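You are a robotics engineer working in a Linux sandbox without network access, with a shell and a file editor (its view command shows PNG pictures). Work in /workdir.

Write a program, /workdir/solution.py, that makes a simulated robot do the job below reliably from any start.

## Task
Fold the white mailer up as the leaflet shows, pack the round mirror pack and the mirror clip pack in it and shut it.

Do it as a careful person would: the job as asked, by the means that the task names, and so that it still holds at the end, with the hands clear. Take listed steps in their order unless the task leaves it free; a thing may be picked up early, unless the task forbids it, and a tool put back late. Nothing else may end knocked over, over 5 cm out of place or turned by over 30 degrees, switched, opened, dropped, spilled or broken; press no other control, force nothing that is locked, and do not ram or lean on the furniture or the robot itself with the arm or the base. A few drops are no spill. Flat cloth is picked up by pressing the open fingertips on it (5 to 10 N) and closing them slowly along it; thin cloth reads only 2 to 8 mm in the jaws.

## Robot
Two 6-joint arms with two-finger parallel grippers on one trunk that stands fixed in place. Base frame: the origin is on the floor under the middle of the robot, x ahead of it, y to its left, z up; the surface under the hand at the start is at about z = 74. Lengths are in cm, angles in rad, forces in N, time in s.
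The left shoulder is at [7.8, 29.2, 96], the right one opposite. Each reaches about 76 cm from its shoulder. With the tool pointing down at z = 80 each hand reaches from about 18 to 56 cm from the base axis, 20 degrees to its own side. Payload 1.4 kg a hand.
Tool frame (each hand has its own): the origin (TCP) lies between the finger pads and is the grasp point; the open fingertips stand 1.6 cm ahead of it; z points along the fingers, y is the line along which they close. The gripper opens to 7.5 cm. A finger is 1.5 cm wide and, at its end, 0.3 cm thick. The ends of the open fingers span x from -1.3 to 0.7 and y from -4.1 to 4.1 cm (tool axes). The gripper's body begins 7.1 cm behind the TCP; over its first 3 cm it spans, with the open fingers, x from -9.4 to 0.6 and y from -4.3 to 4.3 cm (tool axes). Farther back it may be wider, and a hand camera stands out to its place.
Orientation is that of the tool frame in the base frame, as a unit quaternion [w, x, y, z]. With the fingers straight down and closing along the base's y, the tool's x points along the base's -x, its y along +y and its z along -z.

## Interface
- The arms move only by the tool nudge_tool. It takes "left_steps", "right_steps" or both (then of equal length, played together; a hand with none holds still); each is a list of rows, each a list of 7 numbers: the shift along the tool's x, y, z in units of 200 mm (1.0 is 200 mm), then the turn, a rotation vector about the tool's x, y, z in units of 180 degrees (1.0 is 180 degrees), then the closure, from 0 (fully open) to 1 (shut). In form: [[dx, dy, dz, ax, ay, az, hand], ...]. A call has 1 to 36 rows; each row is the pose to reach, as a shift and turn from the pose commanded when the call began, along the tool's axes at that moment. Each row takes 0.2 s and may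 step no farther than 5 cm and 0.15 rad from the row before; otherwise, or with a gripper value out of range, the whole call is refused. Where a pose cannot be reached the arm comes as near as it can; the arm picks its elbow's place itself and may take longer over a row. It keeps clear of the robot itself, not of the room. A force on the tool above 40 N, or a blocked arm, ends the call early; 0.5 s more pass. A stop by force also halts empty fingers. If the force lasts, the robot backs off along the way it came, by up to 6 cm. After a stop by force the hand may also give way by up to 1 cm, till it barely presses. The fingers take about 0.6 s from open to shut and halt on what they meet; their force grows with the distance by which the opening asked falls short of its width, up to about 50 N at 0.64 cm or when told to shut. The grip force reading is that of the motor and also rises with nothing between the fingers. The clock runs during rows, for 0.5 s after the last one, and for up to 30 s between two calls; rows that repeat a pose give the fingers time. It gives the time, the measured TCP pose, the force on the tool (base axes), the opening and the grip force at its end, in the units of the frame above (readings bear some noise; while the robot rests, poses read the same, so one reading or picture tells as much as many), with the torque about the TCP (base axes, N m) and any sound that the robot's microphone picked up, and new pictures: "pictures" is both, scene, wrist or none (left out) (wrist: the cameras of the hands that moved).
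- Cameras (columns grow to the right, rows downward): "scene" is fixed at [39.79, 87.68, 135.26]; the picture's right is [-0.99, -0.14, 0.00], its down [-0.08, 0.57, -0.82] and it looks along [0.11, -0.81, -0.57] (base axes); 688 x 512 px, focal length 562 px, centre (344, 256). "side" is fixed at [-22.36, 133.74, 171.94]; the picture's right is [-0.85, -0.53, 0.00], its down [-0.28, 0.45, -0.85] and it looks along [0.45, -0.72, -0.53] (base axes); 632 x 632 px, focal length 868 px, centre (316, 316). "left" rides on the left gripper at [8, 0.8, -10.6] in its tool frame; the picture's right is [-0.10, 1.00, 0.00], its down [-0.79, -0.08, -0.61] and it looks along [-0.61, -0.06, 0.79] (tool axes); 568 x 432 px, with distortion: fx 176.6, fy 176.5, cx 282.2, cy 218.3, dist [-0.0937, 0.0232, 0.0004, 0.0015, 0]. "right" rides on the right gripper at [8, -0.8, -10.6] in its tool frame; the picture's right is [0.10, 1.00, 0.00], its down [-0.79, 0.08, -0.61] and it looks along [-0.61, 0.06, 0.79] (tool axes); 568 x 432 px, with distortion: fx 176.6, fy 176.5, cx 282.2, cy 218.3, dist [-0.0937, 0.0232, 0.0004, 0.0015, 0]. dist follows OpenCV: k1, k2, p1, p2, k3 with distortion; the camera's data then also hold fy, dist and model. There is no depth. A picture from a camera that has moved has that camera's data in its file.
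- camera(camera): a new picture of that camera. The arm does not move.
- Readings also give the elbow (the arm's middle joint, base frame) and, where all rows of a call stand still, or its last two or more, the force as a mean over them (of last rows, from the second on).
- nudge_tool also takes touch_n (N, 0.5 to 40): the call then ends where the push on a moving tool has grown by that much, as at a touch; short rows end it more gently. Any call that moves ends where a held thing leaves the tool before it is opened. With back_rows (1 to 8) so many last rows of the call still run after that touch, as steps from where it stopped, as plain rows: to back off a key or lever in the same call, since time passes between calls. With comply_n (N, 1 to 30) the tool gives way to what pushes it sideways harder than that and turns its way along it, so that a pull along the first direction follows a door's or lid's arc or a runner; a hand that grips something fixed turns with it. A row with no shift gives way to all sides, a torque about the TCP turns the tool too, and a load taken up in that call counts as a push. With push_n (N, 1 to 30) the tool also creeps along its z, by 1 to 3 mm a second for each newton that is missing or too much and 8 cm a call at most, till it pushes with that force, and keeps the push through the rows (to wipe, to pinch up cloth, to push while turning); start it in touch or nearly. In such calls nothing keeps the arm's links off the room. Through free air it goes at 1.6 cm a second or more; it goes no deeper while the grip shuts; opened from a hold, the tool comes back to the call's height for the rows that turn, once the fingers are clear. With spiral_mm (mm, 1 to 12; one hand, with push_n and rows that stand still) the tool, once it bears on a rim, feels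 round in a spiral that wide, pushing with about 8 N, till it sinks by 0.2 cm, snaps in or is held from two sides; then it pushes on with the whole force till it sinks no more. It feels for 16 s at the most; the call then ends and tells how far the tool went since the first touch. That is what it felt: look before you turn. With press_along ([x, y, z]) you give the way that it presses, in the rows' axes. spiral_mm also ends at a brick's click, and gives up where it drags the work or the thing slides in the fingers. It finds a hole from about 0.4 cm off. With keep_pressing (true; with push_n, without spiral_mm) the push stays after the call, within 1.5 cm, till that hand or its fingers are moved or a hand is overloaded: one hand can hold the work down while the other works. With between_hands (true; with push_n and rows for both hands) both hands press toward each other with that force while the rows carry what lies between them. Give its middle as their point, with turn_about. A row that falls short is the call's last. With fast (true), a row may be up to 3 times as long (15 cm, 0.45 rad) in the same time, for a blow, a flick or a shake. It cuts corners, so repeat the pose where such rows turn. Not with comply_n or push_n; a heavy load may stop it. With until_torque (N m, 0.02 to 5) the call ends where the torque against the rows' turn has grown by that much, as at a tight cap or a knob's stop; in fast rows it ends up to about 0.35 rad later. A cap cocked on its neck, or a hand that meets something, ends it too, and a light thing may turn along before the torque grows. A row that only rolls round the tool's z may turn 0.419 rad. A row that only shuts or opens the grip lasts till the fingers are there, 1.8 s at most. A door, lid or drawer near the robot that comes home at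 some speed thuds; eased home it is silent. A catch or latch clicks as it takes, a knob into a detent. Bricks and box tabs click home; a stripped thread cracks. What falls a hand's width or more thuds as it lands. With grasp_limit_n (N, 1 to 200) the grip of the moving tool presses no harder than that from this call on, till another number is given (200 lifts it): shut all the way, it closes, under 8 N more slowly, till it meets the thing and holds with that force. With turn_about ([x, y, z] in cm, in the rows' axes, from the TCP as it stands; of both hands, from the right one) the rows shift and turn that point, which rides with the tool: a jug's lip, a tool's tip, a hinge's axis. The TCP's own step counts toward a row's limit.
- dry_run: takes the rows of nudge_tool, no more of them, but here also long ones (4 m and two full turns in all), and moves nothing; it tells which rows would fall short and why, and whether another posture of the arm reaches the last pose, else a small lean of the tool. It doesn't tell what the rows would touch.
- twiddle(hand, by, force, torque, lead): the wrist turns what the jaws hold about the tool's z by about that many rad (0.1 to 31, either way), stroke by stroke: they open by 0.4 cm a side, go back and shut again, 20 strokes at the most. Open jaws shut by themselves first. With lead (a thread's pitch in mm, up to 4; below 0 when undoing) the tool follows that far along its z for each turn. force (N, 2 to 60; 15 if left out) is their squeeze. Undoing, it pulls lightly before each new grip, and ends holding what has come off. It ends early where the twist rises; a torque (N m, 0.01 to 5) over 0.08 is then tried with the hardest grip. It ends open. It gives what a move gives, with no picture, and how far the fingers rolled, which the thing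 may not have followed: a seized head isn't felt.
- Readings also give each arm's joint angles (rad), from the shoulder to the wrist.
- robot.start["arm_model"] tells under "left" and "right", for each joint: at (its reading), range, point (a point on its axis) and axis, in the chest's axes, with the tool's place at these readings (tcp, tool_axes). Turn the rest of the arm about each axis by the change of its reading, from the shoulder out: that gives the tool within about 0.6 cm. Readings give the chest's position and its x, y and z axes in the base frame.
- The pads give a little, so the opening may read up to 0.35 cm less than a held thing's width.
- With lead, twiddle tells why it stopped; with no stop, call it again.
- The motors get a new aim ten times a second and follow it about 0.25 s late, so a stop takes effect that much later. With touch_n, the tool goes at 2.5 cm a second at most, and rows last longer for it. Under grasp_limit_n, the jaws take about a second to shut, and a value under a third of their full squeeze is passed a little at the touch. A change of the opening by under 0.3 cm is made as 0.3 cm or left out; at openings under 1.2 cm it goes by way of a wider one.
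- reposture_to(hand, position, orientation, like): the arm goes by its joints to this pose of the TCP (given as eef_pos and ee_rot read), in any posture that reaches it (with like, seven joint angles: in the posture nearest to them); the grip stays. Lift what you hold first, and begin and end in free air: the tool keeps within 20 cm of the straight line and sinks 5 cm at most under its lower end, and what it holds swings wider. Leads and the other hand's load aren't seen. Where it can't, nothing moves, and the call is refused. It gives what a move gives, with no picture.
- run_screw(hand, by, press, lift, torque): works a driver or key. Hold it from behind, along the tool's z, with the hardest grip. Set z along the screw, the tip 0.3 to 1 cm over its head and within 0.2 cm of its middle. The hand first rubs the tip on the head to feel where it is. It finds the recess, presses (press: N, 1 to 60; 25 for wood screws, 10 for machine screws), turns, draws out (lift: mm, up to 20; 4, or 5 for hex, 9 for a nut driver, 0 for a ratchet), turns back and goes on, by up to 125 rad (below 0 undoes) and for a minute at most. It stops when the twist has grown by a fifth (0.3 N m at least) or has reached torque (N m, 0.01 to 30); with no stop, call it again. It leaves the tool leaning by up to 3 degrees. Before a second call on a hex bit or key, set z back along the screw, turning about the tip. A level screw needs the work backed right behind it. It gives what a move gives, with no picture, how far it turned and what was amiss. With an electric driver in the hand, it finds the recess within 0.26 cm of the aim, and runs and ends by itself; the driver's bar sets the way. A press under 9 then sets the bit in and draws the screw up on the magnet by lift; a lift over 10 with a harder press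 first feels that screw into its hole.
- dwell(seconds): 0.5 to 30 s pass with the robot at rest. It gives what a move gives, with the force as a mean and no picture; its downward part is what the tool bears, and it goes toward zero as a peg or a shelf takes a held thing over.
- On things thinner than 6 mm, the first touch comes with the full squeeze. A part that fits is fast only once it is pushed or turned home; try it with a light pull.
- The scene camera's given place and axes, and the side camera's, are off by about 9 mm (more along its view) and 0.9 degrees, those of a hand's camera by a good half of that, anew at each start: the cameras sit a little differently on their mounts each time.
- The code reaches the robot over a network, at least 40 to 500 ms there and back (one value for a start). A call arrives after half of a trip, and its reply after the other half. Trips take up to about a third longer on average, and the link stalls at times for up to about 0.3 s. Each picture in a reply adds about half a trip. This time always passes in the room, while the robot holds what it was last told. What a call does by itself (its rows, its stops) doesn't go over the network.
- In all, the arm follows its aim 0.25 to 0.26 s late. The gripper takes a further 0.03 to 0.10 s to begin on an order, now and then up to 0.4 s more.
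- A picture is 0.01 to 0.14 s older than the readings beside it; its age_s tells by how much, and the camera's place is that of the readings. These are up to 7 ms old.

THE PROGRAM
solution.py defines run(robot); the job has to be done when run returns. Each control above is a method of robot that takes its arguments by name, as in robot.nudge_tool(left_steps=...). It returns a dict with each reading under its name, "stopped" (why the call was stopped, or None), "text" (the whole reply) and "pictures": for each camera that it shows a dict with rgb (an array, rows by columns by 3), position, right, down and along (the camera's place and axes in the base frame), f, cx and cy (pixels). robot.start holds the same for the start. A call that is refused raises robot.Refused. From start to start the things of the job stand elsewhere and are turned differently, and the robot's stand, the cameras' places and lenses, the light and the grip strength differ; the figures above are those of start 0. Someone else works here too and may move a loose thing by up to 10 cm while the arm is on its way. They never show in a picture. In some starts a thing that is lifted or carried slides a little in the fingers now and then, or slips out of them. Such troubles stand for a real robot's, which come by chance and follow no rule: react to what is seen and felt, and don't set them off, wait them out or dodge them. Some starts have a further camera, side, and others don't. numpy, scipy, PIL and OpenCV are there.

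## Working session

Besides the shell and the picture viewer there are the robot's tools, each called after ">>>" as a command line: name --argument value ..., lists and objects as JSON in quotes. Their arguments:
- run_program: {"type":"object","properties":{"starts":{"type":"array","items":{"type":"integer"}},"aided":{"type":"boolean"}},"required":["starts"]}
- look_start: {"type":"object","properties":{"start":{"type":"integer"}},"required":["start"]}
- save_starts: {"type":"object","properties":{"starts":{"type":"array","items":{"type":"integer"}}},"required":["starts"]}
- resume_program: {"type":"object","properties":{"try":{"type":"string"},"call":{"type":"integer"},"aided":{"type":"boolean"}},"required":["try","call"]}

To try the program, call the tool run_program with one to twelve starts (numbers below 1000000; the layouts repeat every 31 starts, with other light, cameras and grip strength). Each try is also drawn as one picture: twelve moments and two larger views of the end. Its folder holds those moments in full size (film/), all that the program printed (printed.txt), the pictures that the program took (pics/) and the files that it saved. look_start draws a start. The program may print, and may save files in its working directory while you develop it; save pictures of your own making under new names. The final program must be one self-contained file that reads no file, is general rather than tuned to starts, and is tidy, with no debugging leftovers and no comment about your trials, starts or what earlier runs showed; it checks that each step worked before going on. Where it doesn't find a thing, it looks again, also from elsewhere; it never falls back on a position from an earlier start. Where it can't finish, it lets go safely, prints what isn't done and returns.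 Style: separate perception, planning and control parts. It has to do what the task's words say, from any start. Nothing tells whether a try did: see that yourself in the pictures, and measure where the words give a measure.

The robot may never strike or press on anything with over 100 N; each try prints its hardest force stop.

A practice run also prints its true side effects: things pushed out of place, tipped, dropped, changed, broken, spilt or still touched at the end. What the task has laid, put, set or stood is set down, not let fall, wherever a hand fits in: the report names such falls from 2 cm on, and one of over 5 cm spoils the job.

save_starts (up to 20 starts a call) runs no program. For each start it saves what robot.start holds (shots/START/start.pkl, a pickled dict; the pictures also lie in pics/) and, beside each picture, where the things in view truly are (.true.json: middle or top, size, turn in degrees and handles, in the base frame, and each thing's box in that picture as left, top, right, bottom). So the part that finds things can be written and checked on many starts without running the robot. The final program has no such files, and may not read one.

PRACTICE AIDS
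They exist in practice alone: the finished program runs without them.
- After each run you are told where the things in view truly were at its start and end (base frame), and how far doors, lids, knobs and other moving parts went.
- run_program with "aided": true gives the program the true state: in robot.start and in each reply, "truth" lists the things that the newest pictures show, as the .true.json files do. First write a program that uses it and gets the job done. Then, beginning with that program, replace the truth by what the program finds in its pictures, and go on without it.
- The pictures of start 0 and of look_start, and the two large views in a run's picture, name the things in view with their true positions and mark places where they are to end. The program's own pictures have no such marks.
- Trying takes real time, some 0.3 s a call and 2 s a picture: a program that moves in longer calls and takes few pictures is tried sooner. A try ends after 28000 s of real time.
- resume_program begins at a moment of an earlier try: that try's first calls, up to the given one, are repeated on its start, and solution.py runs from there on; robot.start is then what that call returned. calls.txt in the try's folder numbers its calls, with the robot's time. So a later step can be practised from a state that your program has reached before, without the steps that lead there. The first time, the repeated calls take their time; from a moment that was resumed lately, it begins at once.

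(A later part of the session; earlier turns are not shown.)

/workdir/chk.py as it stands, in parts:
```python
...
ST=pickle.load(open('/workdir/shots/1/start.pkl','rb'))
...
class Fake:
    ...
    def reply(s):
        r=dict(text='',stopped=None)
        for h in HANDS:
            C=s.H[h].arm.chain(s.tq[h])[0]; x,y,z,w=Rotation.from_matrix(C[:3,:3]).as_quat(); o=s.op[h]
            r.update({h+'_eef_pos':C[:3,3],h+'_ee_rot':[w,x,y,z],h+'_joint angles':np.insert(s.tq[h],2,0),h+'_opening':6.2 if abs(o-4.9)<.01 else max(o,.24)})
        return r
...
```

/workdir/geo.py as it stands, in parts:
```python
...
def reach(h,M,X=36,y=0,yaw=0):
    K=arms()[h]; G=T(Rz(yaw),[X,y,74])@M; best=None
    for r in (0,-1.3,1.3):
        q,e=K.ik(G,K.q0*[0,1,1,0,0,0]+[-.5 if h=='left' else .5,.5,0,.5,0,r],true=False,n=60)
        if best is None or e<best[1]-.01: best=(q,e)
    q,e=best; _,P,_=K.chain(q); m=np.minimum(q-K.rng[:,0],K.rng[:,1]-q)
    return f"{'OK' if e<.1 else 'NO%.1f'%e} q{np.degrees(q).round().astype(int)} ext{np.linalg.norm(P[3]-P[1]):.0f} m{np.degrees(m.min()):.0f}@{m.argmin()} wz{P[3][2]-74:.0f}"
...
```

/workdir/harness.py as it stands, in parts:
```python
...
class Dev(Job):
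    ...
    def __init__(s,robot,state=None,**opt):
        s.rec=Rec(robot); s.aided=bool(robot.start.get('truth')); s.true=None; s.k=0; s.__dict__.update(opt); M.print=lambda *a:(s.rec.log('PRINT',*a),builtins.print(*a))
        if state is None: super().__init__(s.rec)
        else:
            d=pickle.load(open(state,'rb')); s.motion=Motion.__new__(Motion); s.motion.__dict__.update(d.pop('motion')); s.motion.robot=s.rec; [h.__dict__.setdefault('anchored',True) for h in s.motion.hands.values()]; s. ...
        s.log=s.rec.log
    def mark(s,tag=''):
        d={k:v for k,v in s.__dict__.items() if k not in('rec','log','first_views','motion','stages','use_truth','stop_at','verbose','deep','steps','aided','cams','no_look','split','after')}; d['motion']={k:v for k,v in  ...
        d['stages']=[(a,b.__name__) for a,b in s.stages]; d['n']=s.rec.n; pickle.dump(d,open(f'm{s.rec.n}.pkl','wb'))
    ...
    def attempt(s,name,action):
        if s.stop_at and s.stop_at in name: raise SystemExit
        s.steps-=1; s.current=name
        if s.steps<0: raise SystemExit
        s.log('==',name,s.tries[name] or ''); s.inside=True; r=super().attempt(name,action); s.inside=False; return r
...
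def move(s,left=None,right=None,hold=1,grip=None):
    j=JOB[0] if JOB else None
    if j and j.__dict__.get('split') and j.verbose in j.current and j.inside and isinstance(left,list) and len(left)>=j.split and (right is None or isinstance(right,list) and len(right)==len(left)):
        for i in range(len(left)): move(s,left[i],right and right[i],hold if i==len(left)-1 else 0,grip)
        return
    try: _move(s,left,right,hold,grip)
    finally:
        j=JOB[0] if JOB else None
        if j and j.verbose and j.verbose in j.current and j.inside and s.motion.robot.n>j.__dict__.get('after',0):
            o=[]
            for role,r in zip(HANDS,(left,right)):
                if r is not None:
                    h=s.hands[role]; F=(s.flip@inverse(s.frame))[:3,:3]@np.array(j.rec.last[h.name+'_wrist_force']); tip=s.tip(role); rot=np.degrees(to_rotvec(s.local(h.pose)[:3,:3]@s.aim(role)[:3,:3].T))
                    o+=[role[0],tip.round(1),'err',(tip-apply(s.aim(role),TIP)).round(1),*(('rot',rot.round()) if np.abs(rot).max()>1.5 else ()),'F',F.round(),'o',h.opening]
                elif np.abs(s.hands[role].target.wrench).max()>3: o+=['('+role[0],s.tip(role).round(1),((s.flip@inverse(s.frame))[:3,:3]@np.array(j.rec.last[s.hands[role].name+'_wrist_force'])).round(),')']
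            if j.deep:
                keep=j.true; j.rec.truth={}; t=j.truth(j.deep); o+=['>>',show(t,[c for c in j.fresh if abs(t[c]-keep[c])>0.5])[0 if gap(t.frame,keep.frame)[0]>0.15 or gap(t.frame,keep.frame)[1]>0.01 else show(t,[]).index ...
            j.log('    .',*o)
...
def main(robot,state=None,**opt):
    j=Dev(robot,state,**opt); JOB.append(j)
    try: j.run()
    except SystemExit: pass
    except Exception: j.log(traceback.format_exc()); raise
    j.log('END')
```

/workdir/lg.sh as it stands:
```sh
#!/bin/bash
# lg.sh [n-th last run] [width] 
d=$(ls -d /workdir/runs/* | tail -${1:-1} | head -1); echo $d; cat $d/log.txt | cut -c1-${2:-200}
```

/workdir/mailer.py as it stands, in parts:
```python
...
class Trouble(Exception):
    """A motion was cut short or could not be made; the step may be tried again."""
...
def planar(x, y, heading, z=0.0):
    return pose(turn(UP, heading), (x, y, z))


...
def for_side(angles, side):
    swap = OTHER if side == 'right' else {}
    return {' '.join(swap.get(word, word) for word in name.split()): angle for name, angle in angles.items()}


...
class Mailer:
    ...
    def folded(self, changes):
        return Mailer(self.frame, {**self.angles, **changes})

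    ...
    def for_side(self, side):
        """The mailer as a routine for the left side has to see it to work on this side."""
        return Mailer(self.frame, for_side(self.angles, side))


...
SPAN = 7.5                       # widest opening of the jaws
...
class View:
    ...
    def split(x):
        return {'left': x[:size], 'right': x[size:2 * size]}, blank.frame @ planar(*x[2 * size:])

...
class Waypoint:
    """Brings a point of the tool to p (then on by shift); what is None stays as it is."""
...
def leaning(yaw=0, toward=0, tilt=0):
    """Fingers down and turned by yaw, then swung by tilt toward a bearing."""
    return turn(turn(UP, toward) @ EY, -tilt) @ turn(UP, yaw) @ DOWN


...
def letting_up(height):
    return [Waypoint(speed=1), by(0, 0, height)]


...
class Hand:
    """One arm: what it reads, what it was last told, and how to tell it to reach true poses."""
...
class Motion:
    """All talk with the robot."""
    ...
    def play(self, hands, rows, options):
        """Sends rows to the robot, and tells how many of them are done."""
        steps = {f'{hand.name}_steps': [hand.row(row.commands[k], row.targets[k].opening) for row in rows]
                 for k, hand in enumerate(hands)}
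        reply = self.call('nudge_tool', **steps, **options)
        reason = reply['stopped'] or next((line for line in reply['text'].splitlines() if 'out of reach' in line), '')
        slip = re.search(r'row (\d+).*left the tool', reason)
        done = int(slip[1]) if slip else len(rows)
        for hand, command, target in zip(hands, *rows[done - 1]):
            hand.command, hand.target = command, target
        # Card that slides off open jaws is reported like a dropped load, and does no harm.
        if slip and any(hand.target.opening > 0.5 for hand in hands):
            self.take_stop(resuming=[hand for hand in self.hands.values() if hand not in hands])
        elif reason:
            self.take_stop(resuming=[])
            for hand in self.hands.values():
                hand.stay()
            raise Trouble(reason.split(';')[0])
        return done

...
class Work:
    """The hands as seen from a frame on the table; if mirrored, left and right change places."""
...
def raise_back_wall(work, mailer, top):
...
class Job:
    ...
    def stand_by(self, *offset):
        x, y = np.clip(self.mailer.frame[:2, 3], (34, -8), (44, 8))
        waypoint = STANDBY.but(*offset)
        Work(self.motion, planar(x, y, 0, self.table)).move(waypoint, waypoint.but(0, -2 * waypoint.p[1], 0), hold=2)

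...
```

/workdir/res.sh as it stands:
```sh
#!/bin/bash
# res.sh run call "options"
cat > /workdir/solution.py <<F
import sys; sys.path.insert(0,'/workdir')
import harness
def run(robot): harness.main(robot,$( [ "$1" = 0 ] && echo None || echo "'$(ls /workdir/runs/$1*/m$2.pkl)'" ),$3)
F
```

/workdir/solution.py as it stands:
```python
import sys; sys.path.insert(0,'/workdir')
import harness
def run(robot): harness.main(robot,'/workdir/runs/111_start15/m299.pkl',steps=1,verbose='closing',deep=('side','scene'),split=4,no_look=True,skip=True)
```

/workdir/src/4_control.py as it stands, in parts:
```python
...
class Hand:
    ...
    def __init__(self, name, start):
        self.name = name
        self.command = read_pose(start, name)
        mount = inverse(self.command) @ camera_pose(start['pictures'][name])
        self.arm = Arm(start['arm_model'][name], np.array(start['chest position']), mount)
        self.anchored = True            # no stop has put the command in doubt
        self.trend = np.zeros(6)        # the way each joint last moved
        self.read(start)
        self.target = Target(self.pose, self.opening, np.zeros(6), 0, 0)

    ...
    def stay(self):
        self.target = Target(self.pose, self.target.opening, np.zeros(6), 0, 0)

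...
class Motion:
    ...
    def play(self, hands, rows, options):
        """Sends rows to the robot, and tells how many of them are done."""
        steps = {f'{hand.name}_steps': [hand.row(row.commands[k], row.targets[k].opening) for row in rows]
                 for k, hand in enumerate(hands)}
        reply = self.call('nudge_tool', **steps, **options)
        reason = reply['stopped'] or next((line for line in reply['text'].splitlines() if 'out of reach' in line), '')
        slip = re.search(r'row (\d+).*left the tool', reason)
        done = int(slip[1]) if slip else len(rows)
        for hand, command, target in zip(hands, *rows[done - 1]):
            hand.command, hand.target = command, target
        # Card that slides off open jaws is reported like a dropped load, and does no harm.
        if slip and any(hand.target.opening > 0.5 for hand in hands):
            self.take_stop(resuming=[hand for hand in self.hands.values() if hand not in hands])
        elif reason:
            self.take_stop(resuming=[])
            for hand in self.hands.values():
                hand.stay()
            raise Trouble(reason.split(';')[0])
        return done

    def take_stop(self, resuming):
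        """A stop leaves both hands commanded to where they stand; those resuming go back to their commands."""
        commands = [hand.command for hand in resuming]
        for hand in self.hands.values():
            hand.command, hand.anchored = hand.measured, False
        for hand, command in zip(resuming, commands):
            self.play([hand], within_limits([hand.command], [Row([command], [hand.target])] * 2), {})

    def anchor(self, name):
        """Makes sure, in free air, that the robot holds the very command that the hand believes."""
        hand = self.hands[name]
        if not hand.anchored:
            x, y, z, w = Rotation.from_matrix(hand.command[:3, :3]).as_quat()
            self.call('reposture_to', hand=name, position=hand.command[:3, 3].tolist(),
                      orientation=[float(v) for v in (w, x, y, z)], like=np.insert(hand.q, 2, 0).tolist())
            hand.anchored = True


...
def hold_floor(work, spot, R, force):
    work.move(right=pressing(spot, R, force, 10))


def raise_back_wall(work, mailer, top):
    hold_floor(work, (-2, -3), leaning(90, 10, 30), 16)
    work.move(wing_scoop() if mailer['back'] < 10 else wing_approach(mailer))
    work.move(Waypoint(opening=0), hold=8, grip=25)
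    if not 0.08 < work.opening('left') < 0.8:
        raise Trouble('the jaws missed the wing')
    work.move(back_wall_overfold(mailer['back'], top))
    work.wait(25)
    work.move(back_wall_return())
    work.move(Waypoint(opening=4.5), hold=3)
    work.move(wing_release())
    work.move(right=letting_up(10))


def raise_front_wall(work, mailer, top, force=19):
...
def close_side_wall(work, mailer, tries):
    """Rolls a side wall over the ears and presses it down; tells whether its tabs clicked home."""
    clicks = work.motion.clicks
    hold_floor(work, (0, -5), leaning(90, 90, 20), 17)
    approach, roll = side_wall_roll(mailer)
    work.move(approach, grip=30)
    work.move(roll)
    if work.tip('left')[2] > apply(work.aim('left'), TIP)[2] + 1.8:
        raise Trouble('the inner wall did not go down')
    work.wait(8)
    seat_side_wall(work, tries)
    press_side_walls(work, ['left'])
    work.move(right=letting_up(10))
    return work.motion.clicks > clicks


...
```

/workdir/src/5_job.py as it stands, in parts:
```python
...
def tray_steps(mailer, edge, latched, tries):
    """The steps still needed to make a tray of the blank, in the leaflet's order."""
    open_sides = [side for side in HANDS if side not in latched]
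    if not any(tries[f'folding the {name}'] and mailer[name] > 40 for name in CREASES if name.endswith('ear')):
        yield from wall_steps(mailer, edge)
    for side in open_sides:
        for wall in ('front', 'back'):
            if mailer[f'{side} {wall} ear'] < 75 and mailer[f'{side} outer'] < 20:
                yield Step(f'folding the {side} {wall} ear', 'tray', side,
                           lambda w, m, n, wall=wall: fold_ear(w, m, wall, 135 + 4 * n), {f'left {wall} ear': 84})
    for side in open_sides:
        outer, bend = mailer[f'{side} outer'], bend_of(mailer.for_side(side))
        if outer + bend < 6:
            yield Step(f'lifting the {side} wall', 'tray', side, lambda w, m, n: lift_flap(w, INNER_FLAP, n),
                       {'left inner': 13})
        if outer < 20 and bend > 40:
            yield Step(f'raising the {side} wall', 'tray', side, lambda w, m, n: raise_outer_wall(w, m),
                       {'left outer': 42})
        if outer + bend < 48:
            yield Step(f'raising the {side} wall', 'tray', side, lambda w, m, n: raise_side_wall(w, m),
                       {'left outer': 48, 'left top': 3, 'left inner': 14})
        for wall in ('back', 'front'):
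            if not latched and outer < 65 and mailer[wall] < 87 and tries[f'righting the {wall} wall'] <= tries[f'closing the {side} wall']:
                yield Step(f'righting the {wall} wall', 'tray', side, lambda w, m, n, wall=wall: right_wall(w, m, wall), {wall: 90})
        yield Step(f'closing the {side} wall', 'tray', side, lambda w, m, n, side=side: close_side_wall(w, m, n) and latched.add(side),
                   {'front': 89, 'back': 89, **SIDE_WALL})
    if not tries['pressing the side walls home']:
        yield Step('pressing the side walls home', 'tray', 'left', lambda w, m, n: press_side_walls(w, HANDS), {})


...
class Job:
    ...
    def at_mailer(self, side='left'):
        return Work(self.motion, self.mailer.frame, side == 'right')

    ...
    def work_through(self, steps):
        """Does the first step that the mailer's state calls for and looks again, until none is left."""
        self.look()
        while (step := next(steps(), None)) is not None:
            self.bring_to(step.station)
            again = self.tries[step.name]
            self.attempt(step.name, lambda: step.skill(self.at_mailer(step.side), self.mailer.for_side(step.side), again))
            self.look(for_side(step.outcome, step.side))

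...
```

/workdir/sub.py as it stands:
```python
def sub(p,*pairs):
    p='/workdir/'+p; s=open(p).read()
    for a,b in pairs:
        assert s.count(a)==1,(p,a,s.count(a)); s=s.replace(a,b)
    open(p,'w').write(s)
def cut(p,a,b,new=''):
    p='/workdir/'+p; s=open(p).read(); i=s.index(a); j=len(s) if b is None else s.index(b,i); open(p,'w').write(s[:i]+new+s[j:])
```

```bash
cd /workdir; ./lg.sh 1 200
```

```text
/workdir/runs/112_start15
[299 786] == closing the left wall 
[302 793]     . r [-0.5 -4.9  0.1] err [-0.5  0.1  0.1] F [-1. -0. 21.] o 0.0 >>  
[305 797]     . l [-0.2 21.4  3.2] err [ 0.  -0.1  0. ] F [2. 2. 2.] o 5.54 (r [-0.5 -5.   0.1] [-1.  1. 22.] ) >>  
[308 801]     . l [-0.1 15.4  7.1] err [ 0.1 -0.6  0.3] F [ 5.  2. -2.] o 5.54 (r [-0.5 -5.   0.1] [ 0.  0. 21.] ) >>  f=88 b=87 lfe=88 lbe=88 lo=70
[311 804]     . l [-0.6 11.4  7.3] err [-0.4 -0.6  0.1] F [-0.  4. -2.] o 5.82 (r [-0.4 -5.   0.1] [ 0.  0. 21.] ) >>  lfe=90 lbe=90 lo=90 lt=9 li=27
[314 806]     . l [-0.7  9.7  7.1] err [-0.5 -1.4  0.4] rot [-3.  0. -2.] F [-4.  5.  3.] o 6.41 (r [-0.5 -5.   0.1] [-1. -1. 20.] ) >>  lt=23 li=37
[317 807]     . l [-0.7  9.1  6.1] err [-0.5 -1.1  0. ] rot [-2.  0. -1.] F [-4.  3.  4.] o 6.41 (r [-0.5 -5.   0.1] [-0.  0. 21.] ) >>  lt=40 li=39
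[320 808]     . l [-0.7  8.5  5.6] err [-0.4 -0.4 -0.1] F [-4.  5.  5.] o 5.24 (r [-0.5 -5.   0.1] [ 0.  0. 20.] ) >>  lt=54 li=41
[323 810]     . l [-0.7  8.5  4.2] err [-0.3  0.2  0.1] F [-5.  6.  5.] o 4.68 (r [-0.4 -5.   0.1] [-1. -0. 22.] ) >>  lt=79 li=43
[326 812]     . l [-0.6  9.   3.2] err [-0.2  0.1  0.3] F [-6.  5.  4.] o 3.61 (r [-0.4 -5.1  0.1] [-1.  1. 22.] ) >>  lt=99 li=42
[327 814]   ! stopped in row 5 (left hand): the held thing left the tool; the commanded pose is now the measured one
[327 814]   STOP stopped in row 5 (left hand): the held thing left the tool; the commanded pose is now the measured one
[330 815]     . l [-0.5  9.6  2.9] err [-0.1 -0.2  0.3] F [0. 1. 0.] o 2.27 (r [-0.4 -5.2  0.1] [ 0.  1. 21.] ) >>  li=61
[334 826]     . l [-0.3  9.5  1.3] err [ 0.  -0.6  0.4] F [-0.  0.  4.] o 3.39 (r [-0.4 -5.2  0. ] [-0.  1. 22.] ) >>  lw=8 lo=89 lt=98 li=60 l=-30
[337 830]     . l [-0.2 10.4  1.3] err [ 0.1 -0.1  0.4] F [ 5. -4.  0.] o 0.87 (r [-0.4 -5.2  0. ] [ 0.  1. 22.] ) >>  b=84 lw=14 lo=90 lt=70 li=110
[341 834]     . l [-0.4 10.9  1.1] err [-0.1  0.4  0.2] F [-0. -7. 10.] o 0.87 (r [-0.4 -5.2  0. ] [-0.  0. 22.] ) >>  
[342 835]   ! heard: click, click
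[344 835]     . l [-0.5 11.   0.3] err [-0.2  0.5 -0.6] F [ 0. -6.  7.] o 1.34 (r [-0.4 -5.2  0. ] [ 1.  2. 22.] ) >>  lw=9 lt=81 li=100
[347 839]     . l [-0.5 11.1  0. ] err [-0.2  0.6 -0.4] F [-2. -5. 18.] o 1.34 (r [-0.4 -5.2  0. ] [-0.  1. 22.] ) >>  lw=7
[350 843]     . l [-0.   9.9  9.7] err [-0.  -0.3  0.2] F [-1.  0. -3.] o 3.0 (r [-0.4 -5.2  0. ] [-1.  1. 22.] ) >>  b=87 lw=16 li=98 l=-31
[353 847]     . l [-0.1  9.9  9.7] err [-0.1 -0.3  0.2] F [ 2. -0. -2.] o 0.03 (r [-0.4 -5.2  0. ] [ 0.  0. 22.] ) >>  
[356 851]     . l [-0.3 10.   6.6] err [-0.3 -0.2 -0.5] F [ 1.  0. 22.] o 0.03 (r [-0.4 -5.2  0. ] [-0.  1. 22.] ) >>  lo=90 lt=92 li=88
[359 853]     . l [-0.1  9.8 11.4] err [-0.1 -0.4  0.3] F [-0.  2. -2.] o 0.03 (r [-0.4 -5.2  0. ] [ 0.  0. 22.] ) >>  lo=90 lt=91
[362 856]     . r [-0.1 -4.6  9.9] err [-0.1  0.4 -0.1] F [ 0. -0. -2.] o 0.0 >>  
[362 856] END
```

```bash
cd /workdir; sed -n '/== raising the back wall/,/== lifting the front/p' runs/111_start12/log.txt | cut -c1-200; sed -n 127,148p runs/111_start12/calls.txt | tr '\n' ';'; echo; sed -n '/== lifting the front wall/,/== raising the front/p' runs/111_start17/log.txt | cut -c1-150;  sed -n 148,206p runs/111_start17/calls.txt | sed 's/nudge_tool/n/' | tr '\n' ';'
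```

```text
[127 230] == raising the back wall 
[135 288]   ! left hand out of reach, approached as far as the arm can: row 1 (row 1: the arm can't take that pose from this posture; short by 0.0 cm and 0.07 rad)
[135 288] PRINT Trouble with raising the back wall: left hand out of reach, approached as far as the arm can: row 1 (row 1: the arm can't take that pose from this posture
[148 303]    (31.2 4.7 -1.6) b=85 l=-30 lbe=-38 lw=14 rbe=-38 
[148 303] == moving the mailer for front 
[160 325]    (38.5 1.5 0.2)  
[160 325] == moving the mailer for front 1
[168 340]    (39.9 1.0 0.0)  
[168 340] == lifting the front wall 
127 230.4 s camera;128 238.6 s nudge_tool;129 244.2 s nudge_tool;130 248.0 s nudge_tool;131 255.8 s nudge_tool;132 256.6 s nudge_tool;133 282.2 s dwell;134 285.8 s nudge_tool;135 287.7 s nudge_tool;136 289.3 s nudge_tool;137 290.5 s nudge_tool;138 291.5 s nudge_tool;139 292.3 s reposture_to;140 293.9 s nudge_tool;141 295.7 s nudge_tool;142 297.5 s nudge_tool;143 298.4 s reposture_to;144 302.6 s nudge_tool;145 302.7 s camera;146 302.8 s camera;147 303.0 s camera;148 303.1 s camera;
[148 305] == lifting the front wall 
[151 314]   STOP stopped in row 2 (left hand): the force on the tool passed its limit at 40 N (the readings are from after the stop); the commanded po
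[151 314] PRINT Trouble with lifting the front wall: stopped in row 2 (left hand): the force on the tool passed its limit at 40 N (the readings are fr
[163 328]    (39.5 2.6 1.2)  
[163 328] == lifting the front wall 1
[166 338]   STOP stopped in row 4 (left hand): the force on the tool passed its limit at 40 N (the readings are from after the stop); the commanded po
[166 338] PRINT Trouble with lifting the front wall: stopped in row 4 (left hand): the force on the tool passed its limit at 40 N (the readings are fr
[178 351]    (39.6 2.6 1.7)  | TRUE l=-28 
[178 351] == lifting the front wall 2
[181 361]   STOP stopped in row 3 (left hand): the force on the tool passed its limit at 40 N (the readings are from after the stop); the commanded po
[181 361] PRINT Trouble with lifting the front wall: stopped in row 3 (left hand): the force on the tool passed its limit at 40 N (the readings are fr
[193 374]    (39.5 2.5 1.9)  | TRUE l=-28 
[193 374] == lifting the front wall 3
[207 429]    (39.6 2.5 1.8) f=15 
[207 429] == raising the front wall 
148 305.5 s camera;149 310.6 s n;150 313.4 s n;151 314.3 s n;152 315.9 s n;153 317.7 s n;154 319.1 s n;155 319.9 s reposture_to;156 321.6 s n;157 322.6 s n;158 323.4 s reposture_to;159 327.6 s n;160 327.8 s camera;161 327.9 s camera;162 328.1 s camera;163 328.2 s camera;164 333.6 s n;165 336.4 s n;166 337.6 s n;167 339.2 s n;168 341.1 s n;169 342.5 s n;170 343.3 s reposture_to;171 344.9 s n;172 345.9 s n;173 346.7 s reposture_to;174 351.0 s n;175 351.1 s camera;176 351.2 s camera;177 351.4 s camera;178 351.6 s camera;179 356.8 s n;180 359.6 s n;181 360.6 s n;182 362.2 s n;183 364.0 s n;184 365.4 s n;185 366.3 s reposture_to;186 367.9 s n;187 368.9 s n;188 369.7 s reposture_to;189 374.0 s n;190 374.1 s camera;191 374.2 s camera;192 374.4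 s camera;193 374.5 s camera;194 379.6 s n;195 382.5 s n;196 384.5 s n;197 387.1 s n;198 388.7 s n;199 394.9 s n;200 398.2 s n;201 420.8 s dwell;202 424.9 s n;203 429.4 s n;204 429.5 s camera;205 429.7 s camera;206 429.9 s camera;
```

```bash
cd /workdir; python - <<'E'
from sub import *
sub('harness.py',("'F',F.round(),'o',h.opening]","'F',F.round(),'o',h.opening,*(('q',np.degrees(h.q).round(),) if j.__dict__.get('joints') else ())]"))
sub('harness.py',("'no_look','split','after')","'no_look','split','after','joints')"))
E
./res.sh 111_start12 127 "steps=1,verbose='back wall',deep=('side','scene'),no_look=True,skip=True,joints=True"; python -c "
from chk import *
h=Hand('left',ST); print(np.degrees(h.arm.low).round(),np.degrees(h.arm.high).round())"
```

```text
[-148.  -88.    2.  -88.    2. -118.] [173. 118. 175.  88. 178. 118.]
```

>>> resume_program --try "111_start12" --call 127 --aided true

```text
start 12: the program ran to its end; ended at 300 s after 40 calls; force stops 0; side effects: none; picture: runs/113_start12/film.png
truly, at the start (base frame, cm): white mailer middle [43.6, 10.1, 74.1], turned -117.0 degrees; round mirror pack middle [47.1, 45.0, 75.0], turned -33.0 degrees; white mailer inside top [43.9, 10.0, 74.3], turned -117.0 degrees; mirror clip pack middle [48.2, -23.3, 75.0], turned -65.0 degrees; white mailer front wall middle [34.7, 14.7, 74.1], turned to 0.0 degrees (shut 90.0, open 0.0); white mailer left front ear middle [40.9, 26.6, 74.1], turned to -0.0 degrees (shut 90.0, open 0.0); white mailer right front ear middle [28.6, 2.6, 74.1], turned to -0.0 degrees (shut 90.0, open 0.0); white mailer left outer wall middle [50.0, 22.8, 74.1], turned to 0.0 degrees (shut 90.0, open 0.0); white mailer right outer wall middle [37.1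, -2.5, 74.1], turned to 0.0 degrees (shut 90.0, open 0.0); white mailer left wall top middle [51.7, 26.1, 74.1], turned to 0.0 degrees (shut 90.0, open 0.0); white mailer right wall top middle [35.4, -5.8, 74.1], turned to 0.0 degrees (shut 90.0, open 0.0); white mailer left inner wall middle [53.4, 29.3, 74.1], turned to 0.0 degrees (shut 90.0, open 0.0); white mailer back wall middle [52.5, 5.6, 74.1], turned to -0.0 degrees (shut 90.0, open 0.0); white mailer right inner wall middle [33.8, -9.0, 74.1], turned to 0.0 degrees (shut 90.0, open 0.0); white mailer left back ear middle [58.5, 17.6, 74.1], turned to 0.0 degrees (shut 90.0, open 0.0); white mailer right back ear middle [46.2, -6.4, 74.1], turned to 0.0 degrees (shut 90.0, open 0.0)
truly, at the end (base frame, cm): white mailer middle [32.9, 5.0, 74.1], turned -92.0 degrees; round mirror pack middle [42.6, 44.0, 75.0], turned -20.0 degrees; white mailer inside top [33.3, 5.0, 74.3], turned -92.0 degrees; mirror clip pack middle [38.9, -43.6, 75.0], turned -160.0 degrees; white mailer left lid wing middle [43.8, 16.8, 86.7], turned to 15.2 degrees (shut 90.0, open 0.0); white mailer left back ear middle [42.3, 17.5, 77.1], turned to -40.3 degrees (shut 90.0, open 0.0); white mailer tuck flap middle [48.9, 4.4, 94.2], turned to 0.2 degrees (shut 90.0, open 0.0); white mailer lid middle [43.8, 4.6, 86.3], turned to -26.4 degrees (shut 90.0, open 0.0); white mailer left outer wall middle [33.4, 19.2, 74.1], turned to -0.0 degrees (shut 90.0, open 0.0); white mailer left wall top middle [33.6, 22.9, 74.2], turned to 0.3 degrees (shut 90.0, open 0.0); white mailer back wall middle [39.9, 4.8, 77.5], turned to 83.6 degrees (shut 90.0, open 0.0); white mailer right lid wing middle [43.4, -7.6, 86.4], turned to 0.1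 degrees (shut 90.0, open 0.0); white mailer left inner wall middle [33.7, 26.5, 74.2], turned to -0.0 degrees (shut 90.0, open 0.0); white mailer front wall middle [22.9, 5.4, 74.2], turned to 0.1 degrees (shut 90.0, open 0.0); white mailer right front ear middle [22.5, -8.1, 74.2], turned to 0.0 degrees (shut 90.0, open 0.0); white mailer right outer wall middle [32.4, -9.2, 74.1], turned to -0.0 degrees (shut 90.0, open 0.0)
truly, parts that move: white mailer front wall turns from 90 (shut) to 0 (open) degrees: 0 at the start, 0 to 0.1 on the way, 0.1 at the end; white mailer left front ear turns from 90 (shut) to 0 (open) degrees: -0 at the start, -0 to -0 on the way, 0 at the end; white mailer right front ear turns from 90 (shut) to 0 (open) degrees: -0 at the start, -0 to -0 on the way, 0 at the end; white mailer left outer wall turns from 90 (shut) to 0 (open) degrees: 0 at the start, 0 to 0.1 on the way, -0 at the end; white mailer right outer wall turns from 90 (shut) to 0 (open) degrees: 0 at the start, 0 to 0 on the way, -0 at the end; white mailer left wall top turns from 90 (shut) to 0 (open) degrees: 0 at the start, 0 to 0.5 on the way, 0.3 at the end; white mailer right wall top turns from 90 (shut) to 0 (open) degrees: 0 at the start, 0 to 0.5 on the way, 0.4 at the end; white mailer left inner wall turns from 90 (shut) to 0 (open) degrees: 0 at the start, 0 to 0 on the way, -0 at the end
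Trouble with raising the back wall: left hand out of reach, approached as far as the arm can: row 1 (row 1: the arm can't take that pose from this posture
```

```bash
cd /workdir; ./lg.sh 1 230
```

```text
/workdir/runs/113_start12
[127 230] == raising the back wall 
[130 238]     . r [-2.8 -2.9  0. ] err [-0.8  0.1  0. ] F [-1. -1. 20.] o 0.0 q [ 67.  45. 101.  15. 116. -28.] >>  
[133 244]     . l [19.2 11.5  2.1] err [ 0.   0.4 -0.2] F [ 7.  4. -3.] o 3.8 q [-3. 69. 66. 29. 33. 10.] (r [-2.7 -2.9  0. ] [-1.  1. 21.] ) >>  lw=22
[136 248]     . l [19.3 11.4  1.9] err [ 0.1  0.3 -0.4] F [1. 2. 0.] o 0.23 q [-3. 68. 66. 29. 33.  9.] (r [-2.7 -3.   0. ] [-0.  1. 21.] ) >>  b=2 l=-1 lw=31
[140 256]     . l [-2.1 12.1  7.9] err [-0.6  0.1  0.4] rot [-1.  3.  1.] F [ 1.  2. 20.] o 0.29 q [  -8.   19.  139.   20.   27. -102.] (r [-2.9 -3.   0. ] [-1.  1. 21.] ) >> (34.2 6.9 -2.3) b=149 l=-43 lbe=-32 lw=7
[144 286]     . l [ 8.2 12.4 11.7] err [-0.7  0.4 -0.7] rot [ 2.  2. -1.] F [-8. -2. -0.] o 0.23 q [ -4.  48.  79.  73.  30. -84.] (r [-2.9 -3.   0. ] [-1.  1. 21.] ) >>  b=85 l=-20 lbe=-40 lw=8 rbe=-40
[145 288]   ! left hand out of reach, approached as far as the arm can: row 1 (row 1: the arm can't take that pose from this posture; short by 0.0 cm and 0.07 rad)
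[147 288]     . l [ 8.2 12.4 11.6] err [0. 0. 0.] F [1. 1. 1.] o 4.52 q [ -4.  48.  79.  73.  30. -85.] >>  l=-26 lw=15
[147 288] PRINT Trouble with raising the back wall: left hand out of reach, approached as far as the arm can: row 1 (row 1: the arm can't take that pose from this posture
[150 289]     . l [43.8 17.6 12.2] err [ 0.3 -1.1  0.5] F [-7. -2.  1.] o 7.49 q [ -2.  48.  78.  72.  29. -81.] >>  
[153 291]     . l [44.6 17.6 17.7] err [ 1.1 -1.1  1. ] F [-1.  1. -2.] o 7.49 q [ -2.  44.  71.  81.  29. -81.] >>  
[156 292]     . l [44.5 17.6 17.7] err [ 1.  -1.1  0.9] F [ 1.  2. -2.] o 7.49 q [ -2.  44.  71.  82.  29. -82.] >>  
[160 295]     . l [31.2 -3.9 -0.2] err [-0.2  0.2 -0.2] F [ 0. -3. 23.] o 0.0 q [ 67.  45. 102.  15. 116. -30.] >>  
[163 297]     . l [24.9  0.7  0.8] err [-3.1  4.5 -5.3] rot [ 7. 12.  1.] F [ 2. -3. -2.] o 0.0 q [ 69.  39. 106.  30. 109. -23.] >> (31.6 4.9 -2.8) b=84 l=-26
[166 299]     . l [28.1 -1.9 14.7] err [ 0.1  1.9 -5.6] rot [ 6. 12.  2.] F [-2.  1. -2.] o 0.0 q [ 66.  31.  84.  58. 108. -26.] >>  
[167 300] END
```

```bash
cd /workdir; grep -h "! .*out of reach" runs/*/log.txt | sed 's/^\[[0-9 ]*\] *//' | cut -c1-260 | sort | uniq -c | sort -rn | head -30; grep -h "out of reach" runs/*/printed.txt | sed 's/[0-9.]\+/N/g' | cut -c1-200 | sort | uniq -c | sort -rn | head
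```

```text
      2 ! left hand out of reach, approached as far as the arm can: row 1 (row 1: the arm can't take that pose from this posture; short by 0.0 cm and 0.07 rad)
      2 Trouble with raising the back wall: left hand out of reach, approached as far as the arm can: row N (row N: the arm can't take that pose from this posture
```

```bash
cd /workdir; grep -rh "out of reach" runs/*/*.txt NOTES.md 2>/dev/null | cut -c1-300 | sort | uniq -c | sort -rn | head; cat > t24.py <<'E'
from chk import *
import mailer as M
np.set_printoptions(precision=1,suppress=True,linewidth=200)
from scipy.spatial.distance import cdist
for P in ((34.2,6.9,-3),(34.2,6.9,3),(33,5,-4),(35.9,8,-4),(35.9,5,4),(32.7,8,4)):
    f=Fake(); mo=Motion(f); m=Mailer(planar(*P,74)).folded({'left wing':19}); stand_by(mo,m); f.rows=[]; w=Work(mo,m.frame)
    M.raise_back_wall(w,m,158)
    Q=np.array([np.degrees(r[0]['left']) for r in f.rows if 'left' in r[3]]); i=Q[:,3].argmax(); print(P,'max J3',Q[i],i,len(Q),'min J4',Q[:,4].min())
E
python t24.py
```

```text
      2 Trouble with raising the back wall: left hand out of reach, approached as far as the arm can: row 1 (row 1: the arm can't take that pose from this posture
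      1 [147 288] PRINT Trouble with raising the back wall: left hand out of reach, approached as far as the arm can: row 1 (row 1: the arm can't take that pose from this posture
      1 [145 288]   ! left hand out of reach, approached as far as the arm can: row 1 (row 1: the arm can't take that pose from this posture; short by 0.0 cm and 0.07 rad)
      1 [135 288] PRINT Trouble with raising the back wall: left hand out of reach, approached as far as the arm can: row 1 (row 1: the arm can't take that pose from this posture
      1 [135 288]   ! left hand out of reach, approached as far as the arm can: row 1 (row 1: the arm can't take that pose from this posture; short by 0.0 cm and 0.07 rad)
      1   TEXT 59 right hand out of reach, approached as far as the arm can: row 5 (row 5: joint 4 at its end (1 is at the shoulder); short by 1.1 cm and 0.052 rad)
      1   TEXT 57 right hand out of reach, approached as far as the arm can: row 1 (row 1: the arm would meet the robot's body; short by 0.2 cm and 0.105 rad)
      1   TEXT 56 right hand out of reach, approached as far as the arm can: row 3 (row 3: the arm would meet the robot's body; short by 0.3 cm and 0.0 rad)
      1   TEXT 55 right hand out of reach, approached as far as the arm can: row 1 (row 1: the arm would meet the robot's body; short by 2.5 cm and 0.0 rad)
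      1   TEXT 53 right hand out of reach, approached as far as the arm can: row 1 (row 1: the arm would meet the robot's body; short by 0.1 cm and 0.122 rad)
(34.2, 6.9, -3) max J3 [ -4.4  44.4  85.5  68.7  24.4 -82.5] 84 96 min J4 19.348635428913028
(34.2, 6.9, 3) max J3 [ -7.2  36.8  98.1  55.3  23.5 -73.4] 84 96 min J4 20.596985929007474
(33, 5, -4) max J3 [ -2.2  41.5  90.2  62.8  23.9 -78.1] 83 95 min J4 19.908048867945144
(35.9, 8, -4) max J3 [ -5.3  50.4  75.   77.   25.1 -86.8] 84 96 min J4 18.950039625456547
(35.9, 5, 4) max J3 [ -4.4  36.6  98.1  47.1  23.2 -64.3] 83 95 min J4 22.35894502329291
(32.7, 8, 4) max J3 [ -9.6  34.2 102.6  56.3  23.7 -76.7] 83 95 min J4 20.083267204855154
```

```bash
cd /workdir; python - <<'E'
from sub import *
sub('src/4_control.py',
("        self.anchored = True            # no stop has put the command in doubt\n","        self.doubt = 0.0                # how far the robot's command may be from this one\n"),
("""        reason = reply['stopped'] or next((line for line in reply['text'].splitlines() if 'out of reach' in line), '')
        slip = re.search(r'row (\\d+).*left the tool', reason)
        done = int(slip[1]) if slip else len(rows)
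""","""        slip = re.search(r'row (\\d+).*left the tool', reply['stopped'] or '')
        short = re.search(r'out of reach.*?row (\\d+).*short by ([\\d.]+) cm and ([\\d.]+) rad', reply['text'])
        done = int((slip or short)[1]) if slip or short else len(rows)
"""),
("""        elif reason:
            self.take_stop(resuming=[])
            for hand in self.hands.values():
                hand.stay()
            raise Trouble(reason.split(';')[0])
        return done
""","""        elif reply['stopped']:
            self.take_stop(resuming=[])
            for hand in self.hands.values():
                hand.stay()
            raise Trouble(reply['stopped'].split(';')[0])
        elif short:
            for hand in hands:
                hand.doubt += 0.1 + float(short[2]) + 5 * float(short[3])
            if max(hand.doubt for hand in hands) > 1.5:
                raise Trouble('an arm fell short of its way')
        return done
"""),
("hand.command, hand.anchored = hand.measured, False","hand.command, hand.doubt = hand.measured, 0.1"),
("        if not hand.anchored:","        if hand.doubt:"),
("            hand.anchored = True","            hand.doubt = 0.0"),
("""    \"\"\"Rolls a side wall over the ears and presses it down; tells whether its tabs clicked home.\"\"\"
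    clicks = work.motion.clicks
    hold_floor(work, (0, -5), leaning(90, 90, 20), 17)""","""    \"\"\"Rolls a side wall over the ears and presses it down until its tabs click home.\"\"\"
    hold_floor(work, (0, -5), leaning(90, 90, 20), 14)"""),
("""    work.move(right=letting_up(10))
    return work.motion.clicks > clicks
""","""    work.move(right=letting_up(10))
"""))
sub('src/5_job.py',
("lambda w, m, n, side=side: close_side_wall(w, m, n) and latched.add(side),","close_side_wall,"),
("""            again = self.tries[step.name]
            self.attempt(step.name, lambda: step.skill(self.at_mailer(step.side), self.mailer.for_side(step.side), again))
""","""            again, clicks = self.tries[step.name], self.motion.clicks
            self.attempt(step.name, lambda: step.skill(self.at_mailer(step.side), self.mailer.for_side(step.side), again))
            if step.skill is close_side_wall and self.motion.clicks > clicks:
                self.latched.add(step.side)
"""))
sub('harness.py',("h.__dict__.setdefault('anchored',True)","h.__dict__.setdefault('doubt',0.0)"))
E
./build.sh; ./res.sh 111_start17 148 "steps=1,verbose='front wall',deep=('side','scene'),no_look=True,skip=True"
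```

```text
(no output)
```

>>> resume_program --try "111_start17" --call 148 --aided true

```text
start 17: the program ran to its end; ended at 326 s after 26 calls; force stops 1, the hardest at 40 N; side effects: none; picture: runs/114_start17/film.png
truly, at the start (base frame, cm): white mailer middle [42.9, 14.7, 74.1], turned -59.0 degrees; round mirror pack middle [45.7, 49.8, 75.0], turned -68.0 degrees; white mailer inside top [43.3, 14.9, 74.3], turned -59.0 degrees; mirror clip pack middle [44.6, -16.2, 75.0], turned -125.0 degrees; white mailer left front ear middle [27.5, 21.1, 74.1], turned to -0.0 degrees (shut 90.0, open 0.0); white mailer left outer wall middle [35.6, 26.8, 74.1], turned to 0.0 degrees (shut 90.0, open 0.0); white mailer left wall top middle [33.7, 30.0, 74.1], turned to 0.0 degrees (shut 90.0, open 0.0); white mailer left inner wall middle [31.8, 33.1, 74.1], turned to 0.0 degrees (shut 90.0, open 0.0); white mailer left back ear middle [44.4, 31.3, 74.1], turned to 0.0 degrees (shut 90.0, open 0.0); white mailer front wall middle [34.4, 9.5, 74.1], turned to 0.0 degrees (shut 90.0, open 0.0); white mailer back wall middle [51.5, 19.8, 74.1], turned to -0.0 degrees (shut 90.0, open 0.0); white mailer left lid wing middle [53.7, 35.4, 74.1], turned to 0.0 degrees (shut 90.0, open 0.0); white mailer lid middle [59.9, 24.9, 74.1], turned to 0.0 degrees (shut 90.0, open 0.0); white mailer right front ear middle [41.5, -2.0, 74.1], turned to -0.0 degrees (shut 90.0, open 0.0); white mailer right outer wall middle [50.3, 2.5, 74.1], turned to 0.0 degrees (shut 90.0, open 0.0); white mailer right back ear middle [58.4, 8.2, 74.1], turned to 0.0 degrees (shut 90.0, open 0.0)
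truly, at the end (base frame, cm): white mailer middle [40.9, 3.6, 74.1], turned -87.0 degrees; round mirror pack middle [41.3, 47.5, 75.0], turned -19.0 degrees; white mailer inside top [41.3, 3.6, 74.3], turned -87.0 degrees; mirror clip pack middle [39.9, -42.8, 75.0], turned -158.0 degrees; white mailer front wall middle [30.9, 3.0, 74.2], turned to 0.5 degrees (shut 90.0, open 0.0); white mailer left front ear middle [30.3, 16.5, 74.2], turned to 0.4 degrees (shut 90.0, open 0.0); white mailer right inner wall middle [42.0, -17.9, 74.2], turned to -0.1 degrees (shut 90.0, open 0.0); white mailer right wall top middle [41.8, -14.3, 74.2], turned to 0.4 degrees (shut 90.0, open 0.0); white mailer right front ear middle [31.7, -10.4, 74.2], turned to 0.3 degrees (shut 90.0, open 0.0); white mailer right outer wall middle [41.6, -10.6, 74.2], turned to 0.2 degrees (shut 90.0, open 0.0); white mailer right lid wing middle [52.9, -8.1, 86.2], turned to 0.1 degrees (shut 90.0, open 0.0); white mailer left outer wall middle [40.1, 17.7, 74.2], turned to 0.3 degrees (shut 90.0, open 0.0); white mailer left lid wing middle [51.1, 16.3, 86.5], turned to 13.7 degrees (shut 90.0, open 0.0); white mailer left wall top middle [39.9, 21.4, 74.2], turned to 0.3 degrees (shut 90.0, open 0.0); white mailer back wall middle [48.0, 3.9, 77.5], turned to 82.4 degrees (shut 90.0, open 0.0); white mailer lid middle [52.2, 4.1, 86.1], turned to -28.0 degrees (shut 90.0, open 0.0)
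truly, parts that move: white mailer left front ear turns from 90 (shut) to 0 (open) degrees: -0 at the start, -0 to 0.4 on the way, 0.4 at the end; white mailer left outer wall turns from 90 (shut) to 0 (open) degrees: 0 at the start, -0.1 to 0.3 on the way, 0.3 at the end; white mailer left wall top turns from 90 (shut) to 0 (open) degrees: 0 at the start, 0 to 0.3 on the way, 0.3 at the end; white mailer left inner wall turns from 90 (shut) to 0 (open) degrees: 0 at the start, 0 to 0 on the way, -0 at the end; white mailer left back ear turns from 90 (shut) to 0 (open) degrees: 0 at the start, -71.3 to 0.4 on the way, -39 at the end; white mailer front wall turns from 90 (shut) to 0 (open) degrees: 0 at the start, 0 to 0.5 on the way, 0.5 at the end; white mailer back wall turns from 90 (shut) to 0 (open) degrees: -0 at the start, -0.1 to 159 on the way, 82.4 at the end; white mailer left lid wing turns from 90 (shut) to 0 (open) degrees: 0 at the start, 0 to 44.8 on the way, 13.7 at the end
Trouble with lifting the front wall: stopped in row 2 (left hand): the force on the tool passed its limit at 40 N (the readings are from after the stop)
```

```bash
cd /workdir; ./lg.sh 1 230
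```

```text
/workdir/runs/114_start17
[148 306] == lifting the front wall 
[151 310]     . l [-10.8   3.5   3.1] err [-0.4  0.2 -0.1] F [ 0. -0.  1.] o 7.49 >>  
[154 313]     . l [-10.5   3.4   0.2] err [-0.1  0.1  0. ] F [-2. -0. 18.] o 7.49 >>  
[155 315]   STOP stopped in row 2 (left hand): the force on the tool passed its limit at 40 N (the readings are from after the stop); the commanded pose is now the measured one
[157 315]     . l [-10.5   3.4   0.4] err [0. 0. 0.] F [-2. -0.  4.] o 7.11 >> (39.4 2.6 1.2) l=-28
[157 315] PRINT Trouble with lifting the front wall: stopped in row 2 (left hand): the force on the tool passed its limit at 40 N (the readings are from after the stop)
[160 316]     . l [29.1  5.7  0.4] err [-0.  -0.   0.1] F [-4.  3.  3.] o 7.49 >>  lbe=-39
[163 319]     . l [29.2  7.9  7.1] err [ 0.3 -0.2  0.1] F [-1. -1. -2.] o 7.49 >>  
[166 320]     . l [29.2  7.9 15.1] err [ 0.3 -0.1  0.2] F [-1.  0. -3.] o 7.49 >>  
[170 323]     . l [34.2 19.3 16.9] err [-0.2  0.2 -0. ] F [ 5. -1.  0.] o 0.0 >>  
[173 324]     . l [34.5 19.2 17.1] err [0.  0.1 0.1] F [-0.  0. -4.] o 0.0 >>  
[174 326] END
```

```bash
cd /workdir; for d in runs/09* runs/10* runs/11*; do [ -f $d/log.txt ] && grep -h "Trouble with" $d/log.txt | sed "s|^|${d#runs/} |" | cut -c1-110; done | awk '{$2="";$3="";$4="";$5="";$6="";print}' | cut -c1-90 | grep -v round; echo; cat runs/0[89]*/log.txt runs/1*/log.txt | grep -A3 "== lifting" | grep -E "== lifting" | sed 's/^\[[0-9 ]*\] //' | sort | uniq -c
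```

```text
091_start51      closing the right wall: stopped in row 1 (right hand): the force on t
094_start51      closing the right wall: stopped in row 14 (right hand): the force on
094_start51      closing the right wall: stopped in row 15 (right hand): the held thi
095_start51      closing the right wall: the inner wall did not go down
095_start51      closing the right wall: the inner wall did not go down
095_start51      closing the right wall: the inner wall did not go down
096_start51      closing the right wall: the inner wall did not go down
096_start51      closing the right wall: the inner wall did not go down
098_start51      closing the right wall: the inner wall did not go down
100_start51      closing the right wall: the inner wall did not go down
102_start51      raising the front wall: stopped in row 25 (left hand): the force on t
105_start2      closing the right wall: stopped in row 20 (right hand): the force on t
105_start3      closing the right wall: dwell was refused: 31 is not a number from 0.
105_start5      closing the right wall: stopped in row 20 (right hand): the force on t
105_start6      packing the mirror clip pack: stopped in row 8 (right hand): the held
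105_start9      closing the right wall: stopped in row 20 (right hand): the force on t
106_start3      closing the right wall: stopped in row 4 (right hand): the force on th
107_start3      closing the right wall: stopped in row 20 (right hand): the force on t
111_start12      raising the back wall: left hand out of reach, approached as far as t
111_start12      closing the left wall: stopped in row 2 (right hand): the force on th
111_start15      closing the left wall: stopped in row 9 (right hand): the force on th
111_start17      lifting the front wall: stopped in row 2 (left hand): the force on th
111_start17      lifting the front wall: stopped in row 4 (left hand): the force on th
111_start17      lifting the front wall: stopped in row 3 (left hand): the force on th
111_start17      packing the mirror clip pack: the mirror clip pack is not in the jaw
113_start12      raising the back wall: left hand out of reach, approached as far as t
114_start17      lifting the front wall: stopped in row 2 (left hand): the force on th

     19 == lifting a wing 
     20 == lifting the front wall 
      6 == lifting the front wall 1
      2 == lifting the front wall 2
      2 == lifting the front wall 3
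     19 == lifting the left wall 
     19 == lifting the right wall 
```

```bash
cd /workdir; cat > x2.py <<'E'
import sys; sys.path.insert(0,'/workdir')
import harness, mailer as M, inspect
from mailer import *
def variant(fn,*pairs):
    src=inspect.getsource(fn)
    for a,b in pairs:
        assert a in src,a; src=src.replace(a,b)
    exec(src,M.__dict__)
E
cat > solution.py <<'E'
import sys; sys.path.insert(0,'/workdir')
from x2 import *
variant(M.lift_flap,("work.move(Waypoint(opening=SPAN - max(0.35, room + error), force=drawn), hold=4, grip=30)","work.move(Waypoint(force=drawn), hold=2); work.move(Waypoint(opening=SPAN - max(0.35, room + error), force=drawn, rows=3), hold=4, grip=18)"))
def run(robot): harness.main(robot,'/workdir/runs/111_start17/m148.pkl',steps=1,verbose='front wall',deep=('side','scene'),no_look=True,skip=True)
E
```

```text
(no output)
```

>>> resume_program --try "111_start17" --call 148 --aided true

```text
start 17: the program ran to its end; ended at 327 s after 29 calls; force stops 1, the hardest at 40 N; side effects: none; picture: runs/115_start17/film.png
truly, at the start (base frame, cm): white mailer middle [42.9, 14.7, 74.1], turned -59.0 degrees; round mirror pack middle [45.7, 49.8, 75.0], turned -68.0 degrees; white mailer inside top [43.3, 14.9, 74.3], turned -59.0 degrees; mirror clip pack middle [44.6, -16.2, 75.0], turned -125.0 degrees; white mailer left front ear middle [27.5, 21.1, 74.1], turned to -0.0 degrees (shut 90.0, open 0.0); white mailer left outer wall middle [35.6, 26.8, 74.1], turned to 0.0 degrees (shut 90.0, open 0.0); white mailer left wall top middle [33.7, 30.0, 74.1], turned to 0.0 degrees (shut 90.0, open 0.0); white mailer left inner wall middle [31.8, 33.1, 74.1], turned to 0.0 degrees (shut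 90.0, open 0.0); white mailer left back ear middle [44.4, 31.3, 74.1], turned to 0.0 degrees (shut 90.0, open 0.0); white mailer front wall middle [34.4, 9.5, 74.1], turned to 0.0 degrees (shut 90.0, open 0.0); white mailer back wall middle [51.5, 19.8, 74.1], turned to -0.0 degrees (shut 90.0, open 0.0); white mailer left lid wing middle [53.7, 35.4, 74.1], turned to 0.0 degrees (shut 90.0, open 0.0); white mailer lid middle [59.9, 24.9, 74.1], turned to 0.0 degrees (shut 90.0, open 0.0); white mailer right front ear middle [41.5, -2.0, 74.1], turned to -0.0 degrees (shut 90.0, open 0.0); white mailer right outer wall middle [50.3, 2.5, 74.1], turned to 0.0 degrees (shut 90.0, open 0.0); white mailer right back ear middle [58.4, 8.2, 74.1], turned to 0.0 degrees (shut 90.0, open 0.0)
truly, at the end (base frame, cm): white mailer middle [41.0, 3.6, 74.1], turned -87.0 degrees; round mirror pack middle [41.3, 47.5, 75.0], turned -19.0 degrees; white mailer inside top [41.4, 3.6, 74.3], turned -87.0 degrees; mirror clip pack middle [39.9, -42.8, 75.0], turned -158.0 degrees; white mailer front wall middle [31.1, 3.1, 74.2], turned to 0.4 degrees (shut 90.0, open 0.0); white mailer left front ear middle [30.5, 16.6, 74.2], turned to 0.1 degrees (shut 90.0, open 0.0); white mailer right inner wall middle [42.1, -17.9, 74.2], turned to -0.0 degrees (shut 90.0, open 0.0); white mailer right wall top middle [41.9, -14.3, 74.2], turned to 0.4 degrees (shut 90.0, open 0.0); white mailer right front ear middle [31.9, -10.4, 74.2], turned to 0.0 degrees (shut 90.0, open 0.0); white mailer right lid wing middle [53.0, -8.1, 86.2], turned to 0.1 degrees (shut 90.0, open 0.0); white mailer right outer wall middle [41.7, -10.6, 74.2], turned to 0.1 degrees (shut 90.0, open 0.0); white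 mailer left outer wall middle [40.3, 17.8, 74.2], turned to 0.2 degrees (shut 90.0, open 0.0); white mailer left lid wing middle [51.3, 16.3, 86.5], turned to 13.6 degrees (shut 90.0, open 0.0); white mailer left wall top middle [40.2, 21.5, 74.2], turned to 0.3 degrees (shut 90.0, open 0.0); white mailer back wall middle [48.1, 3.9, 77.5], turned to 82.4 degrees (shut 90.0, open 0.0); white mailer lid middle [52.3, 4.1, 86.1], turned to -27.8 degrees (shut 90.0, open 0.0)
truly, parts that move: white mailer left front ear turns from 90 (shut) to 0 (open) degrees: -0 at the start, -0 to 0.1 on the way, 0.1 at the end; white mailer left outer wall turns from 90 (shut) to 0 (open) degrees: 0 at the start, 0 to 0.3 on the way, 0.2 at the end; white mailer left wall top turns from 90 (shut) to 0 (open) degrees: 0 at the start, 0 to 0.3 on the way, 0.3 at the end; white mailer left inner wall turns from 90 (shut) to 0 (open) degrees: 0 at the start, 0 to 0 on the way, -0 at the end; white mailer left back ear turns from 90 (shut) to 0 (open) degrees: 0 at the start, -39.5 to 0 on the way, -39.1 at the end; white mailer front wall turns from 90 (shut) to 0 (open) degrees: 0 at the start, 0 to 0.4 on the way, 0.4 at the end; white mailer back wall turns from 90 (shut) to 0 (open) degrees: -0 at the start, -0 to 82.6 on the way, 82.4 at the end; white mailer left lid wing turns from 90 (shut) to 0 (open) degrees: 0 at the start, 0 to 13.6 on the way, 13.6 at the end
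Trouble with lifting the front wall: stopped in row 2 (left hand): the force on the tool passed its limit at 40 N (the readings are from after the stop)
```

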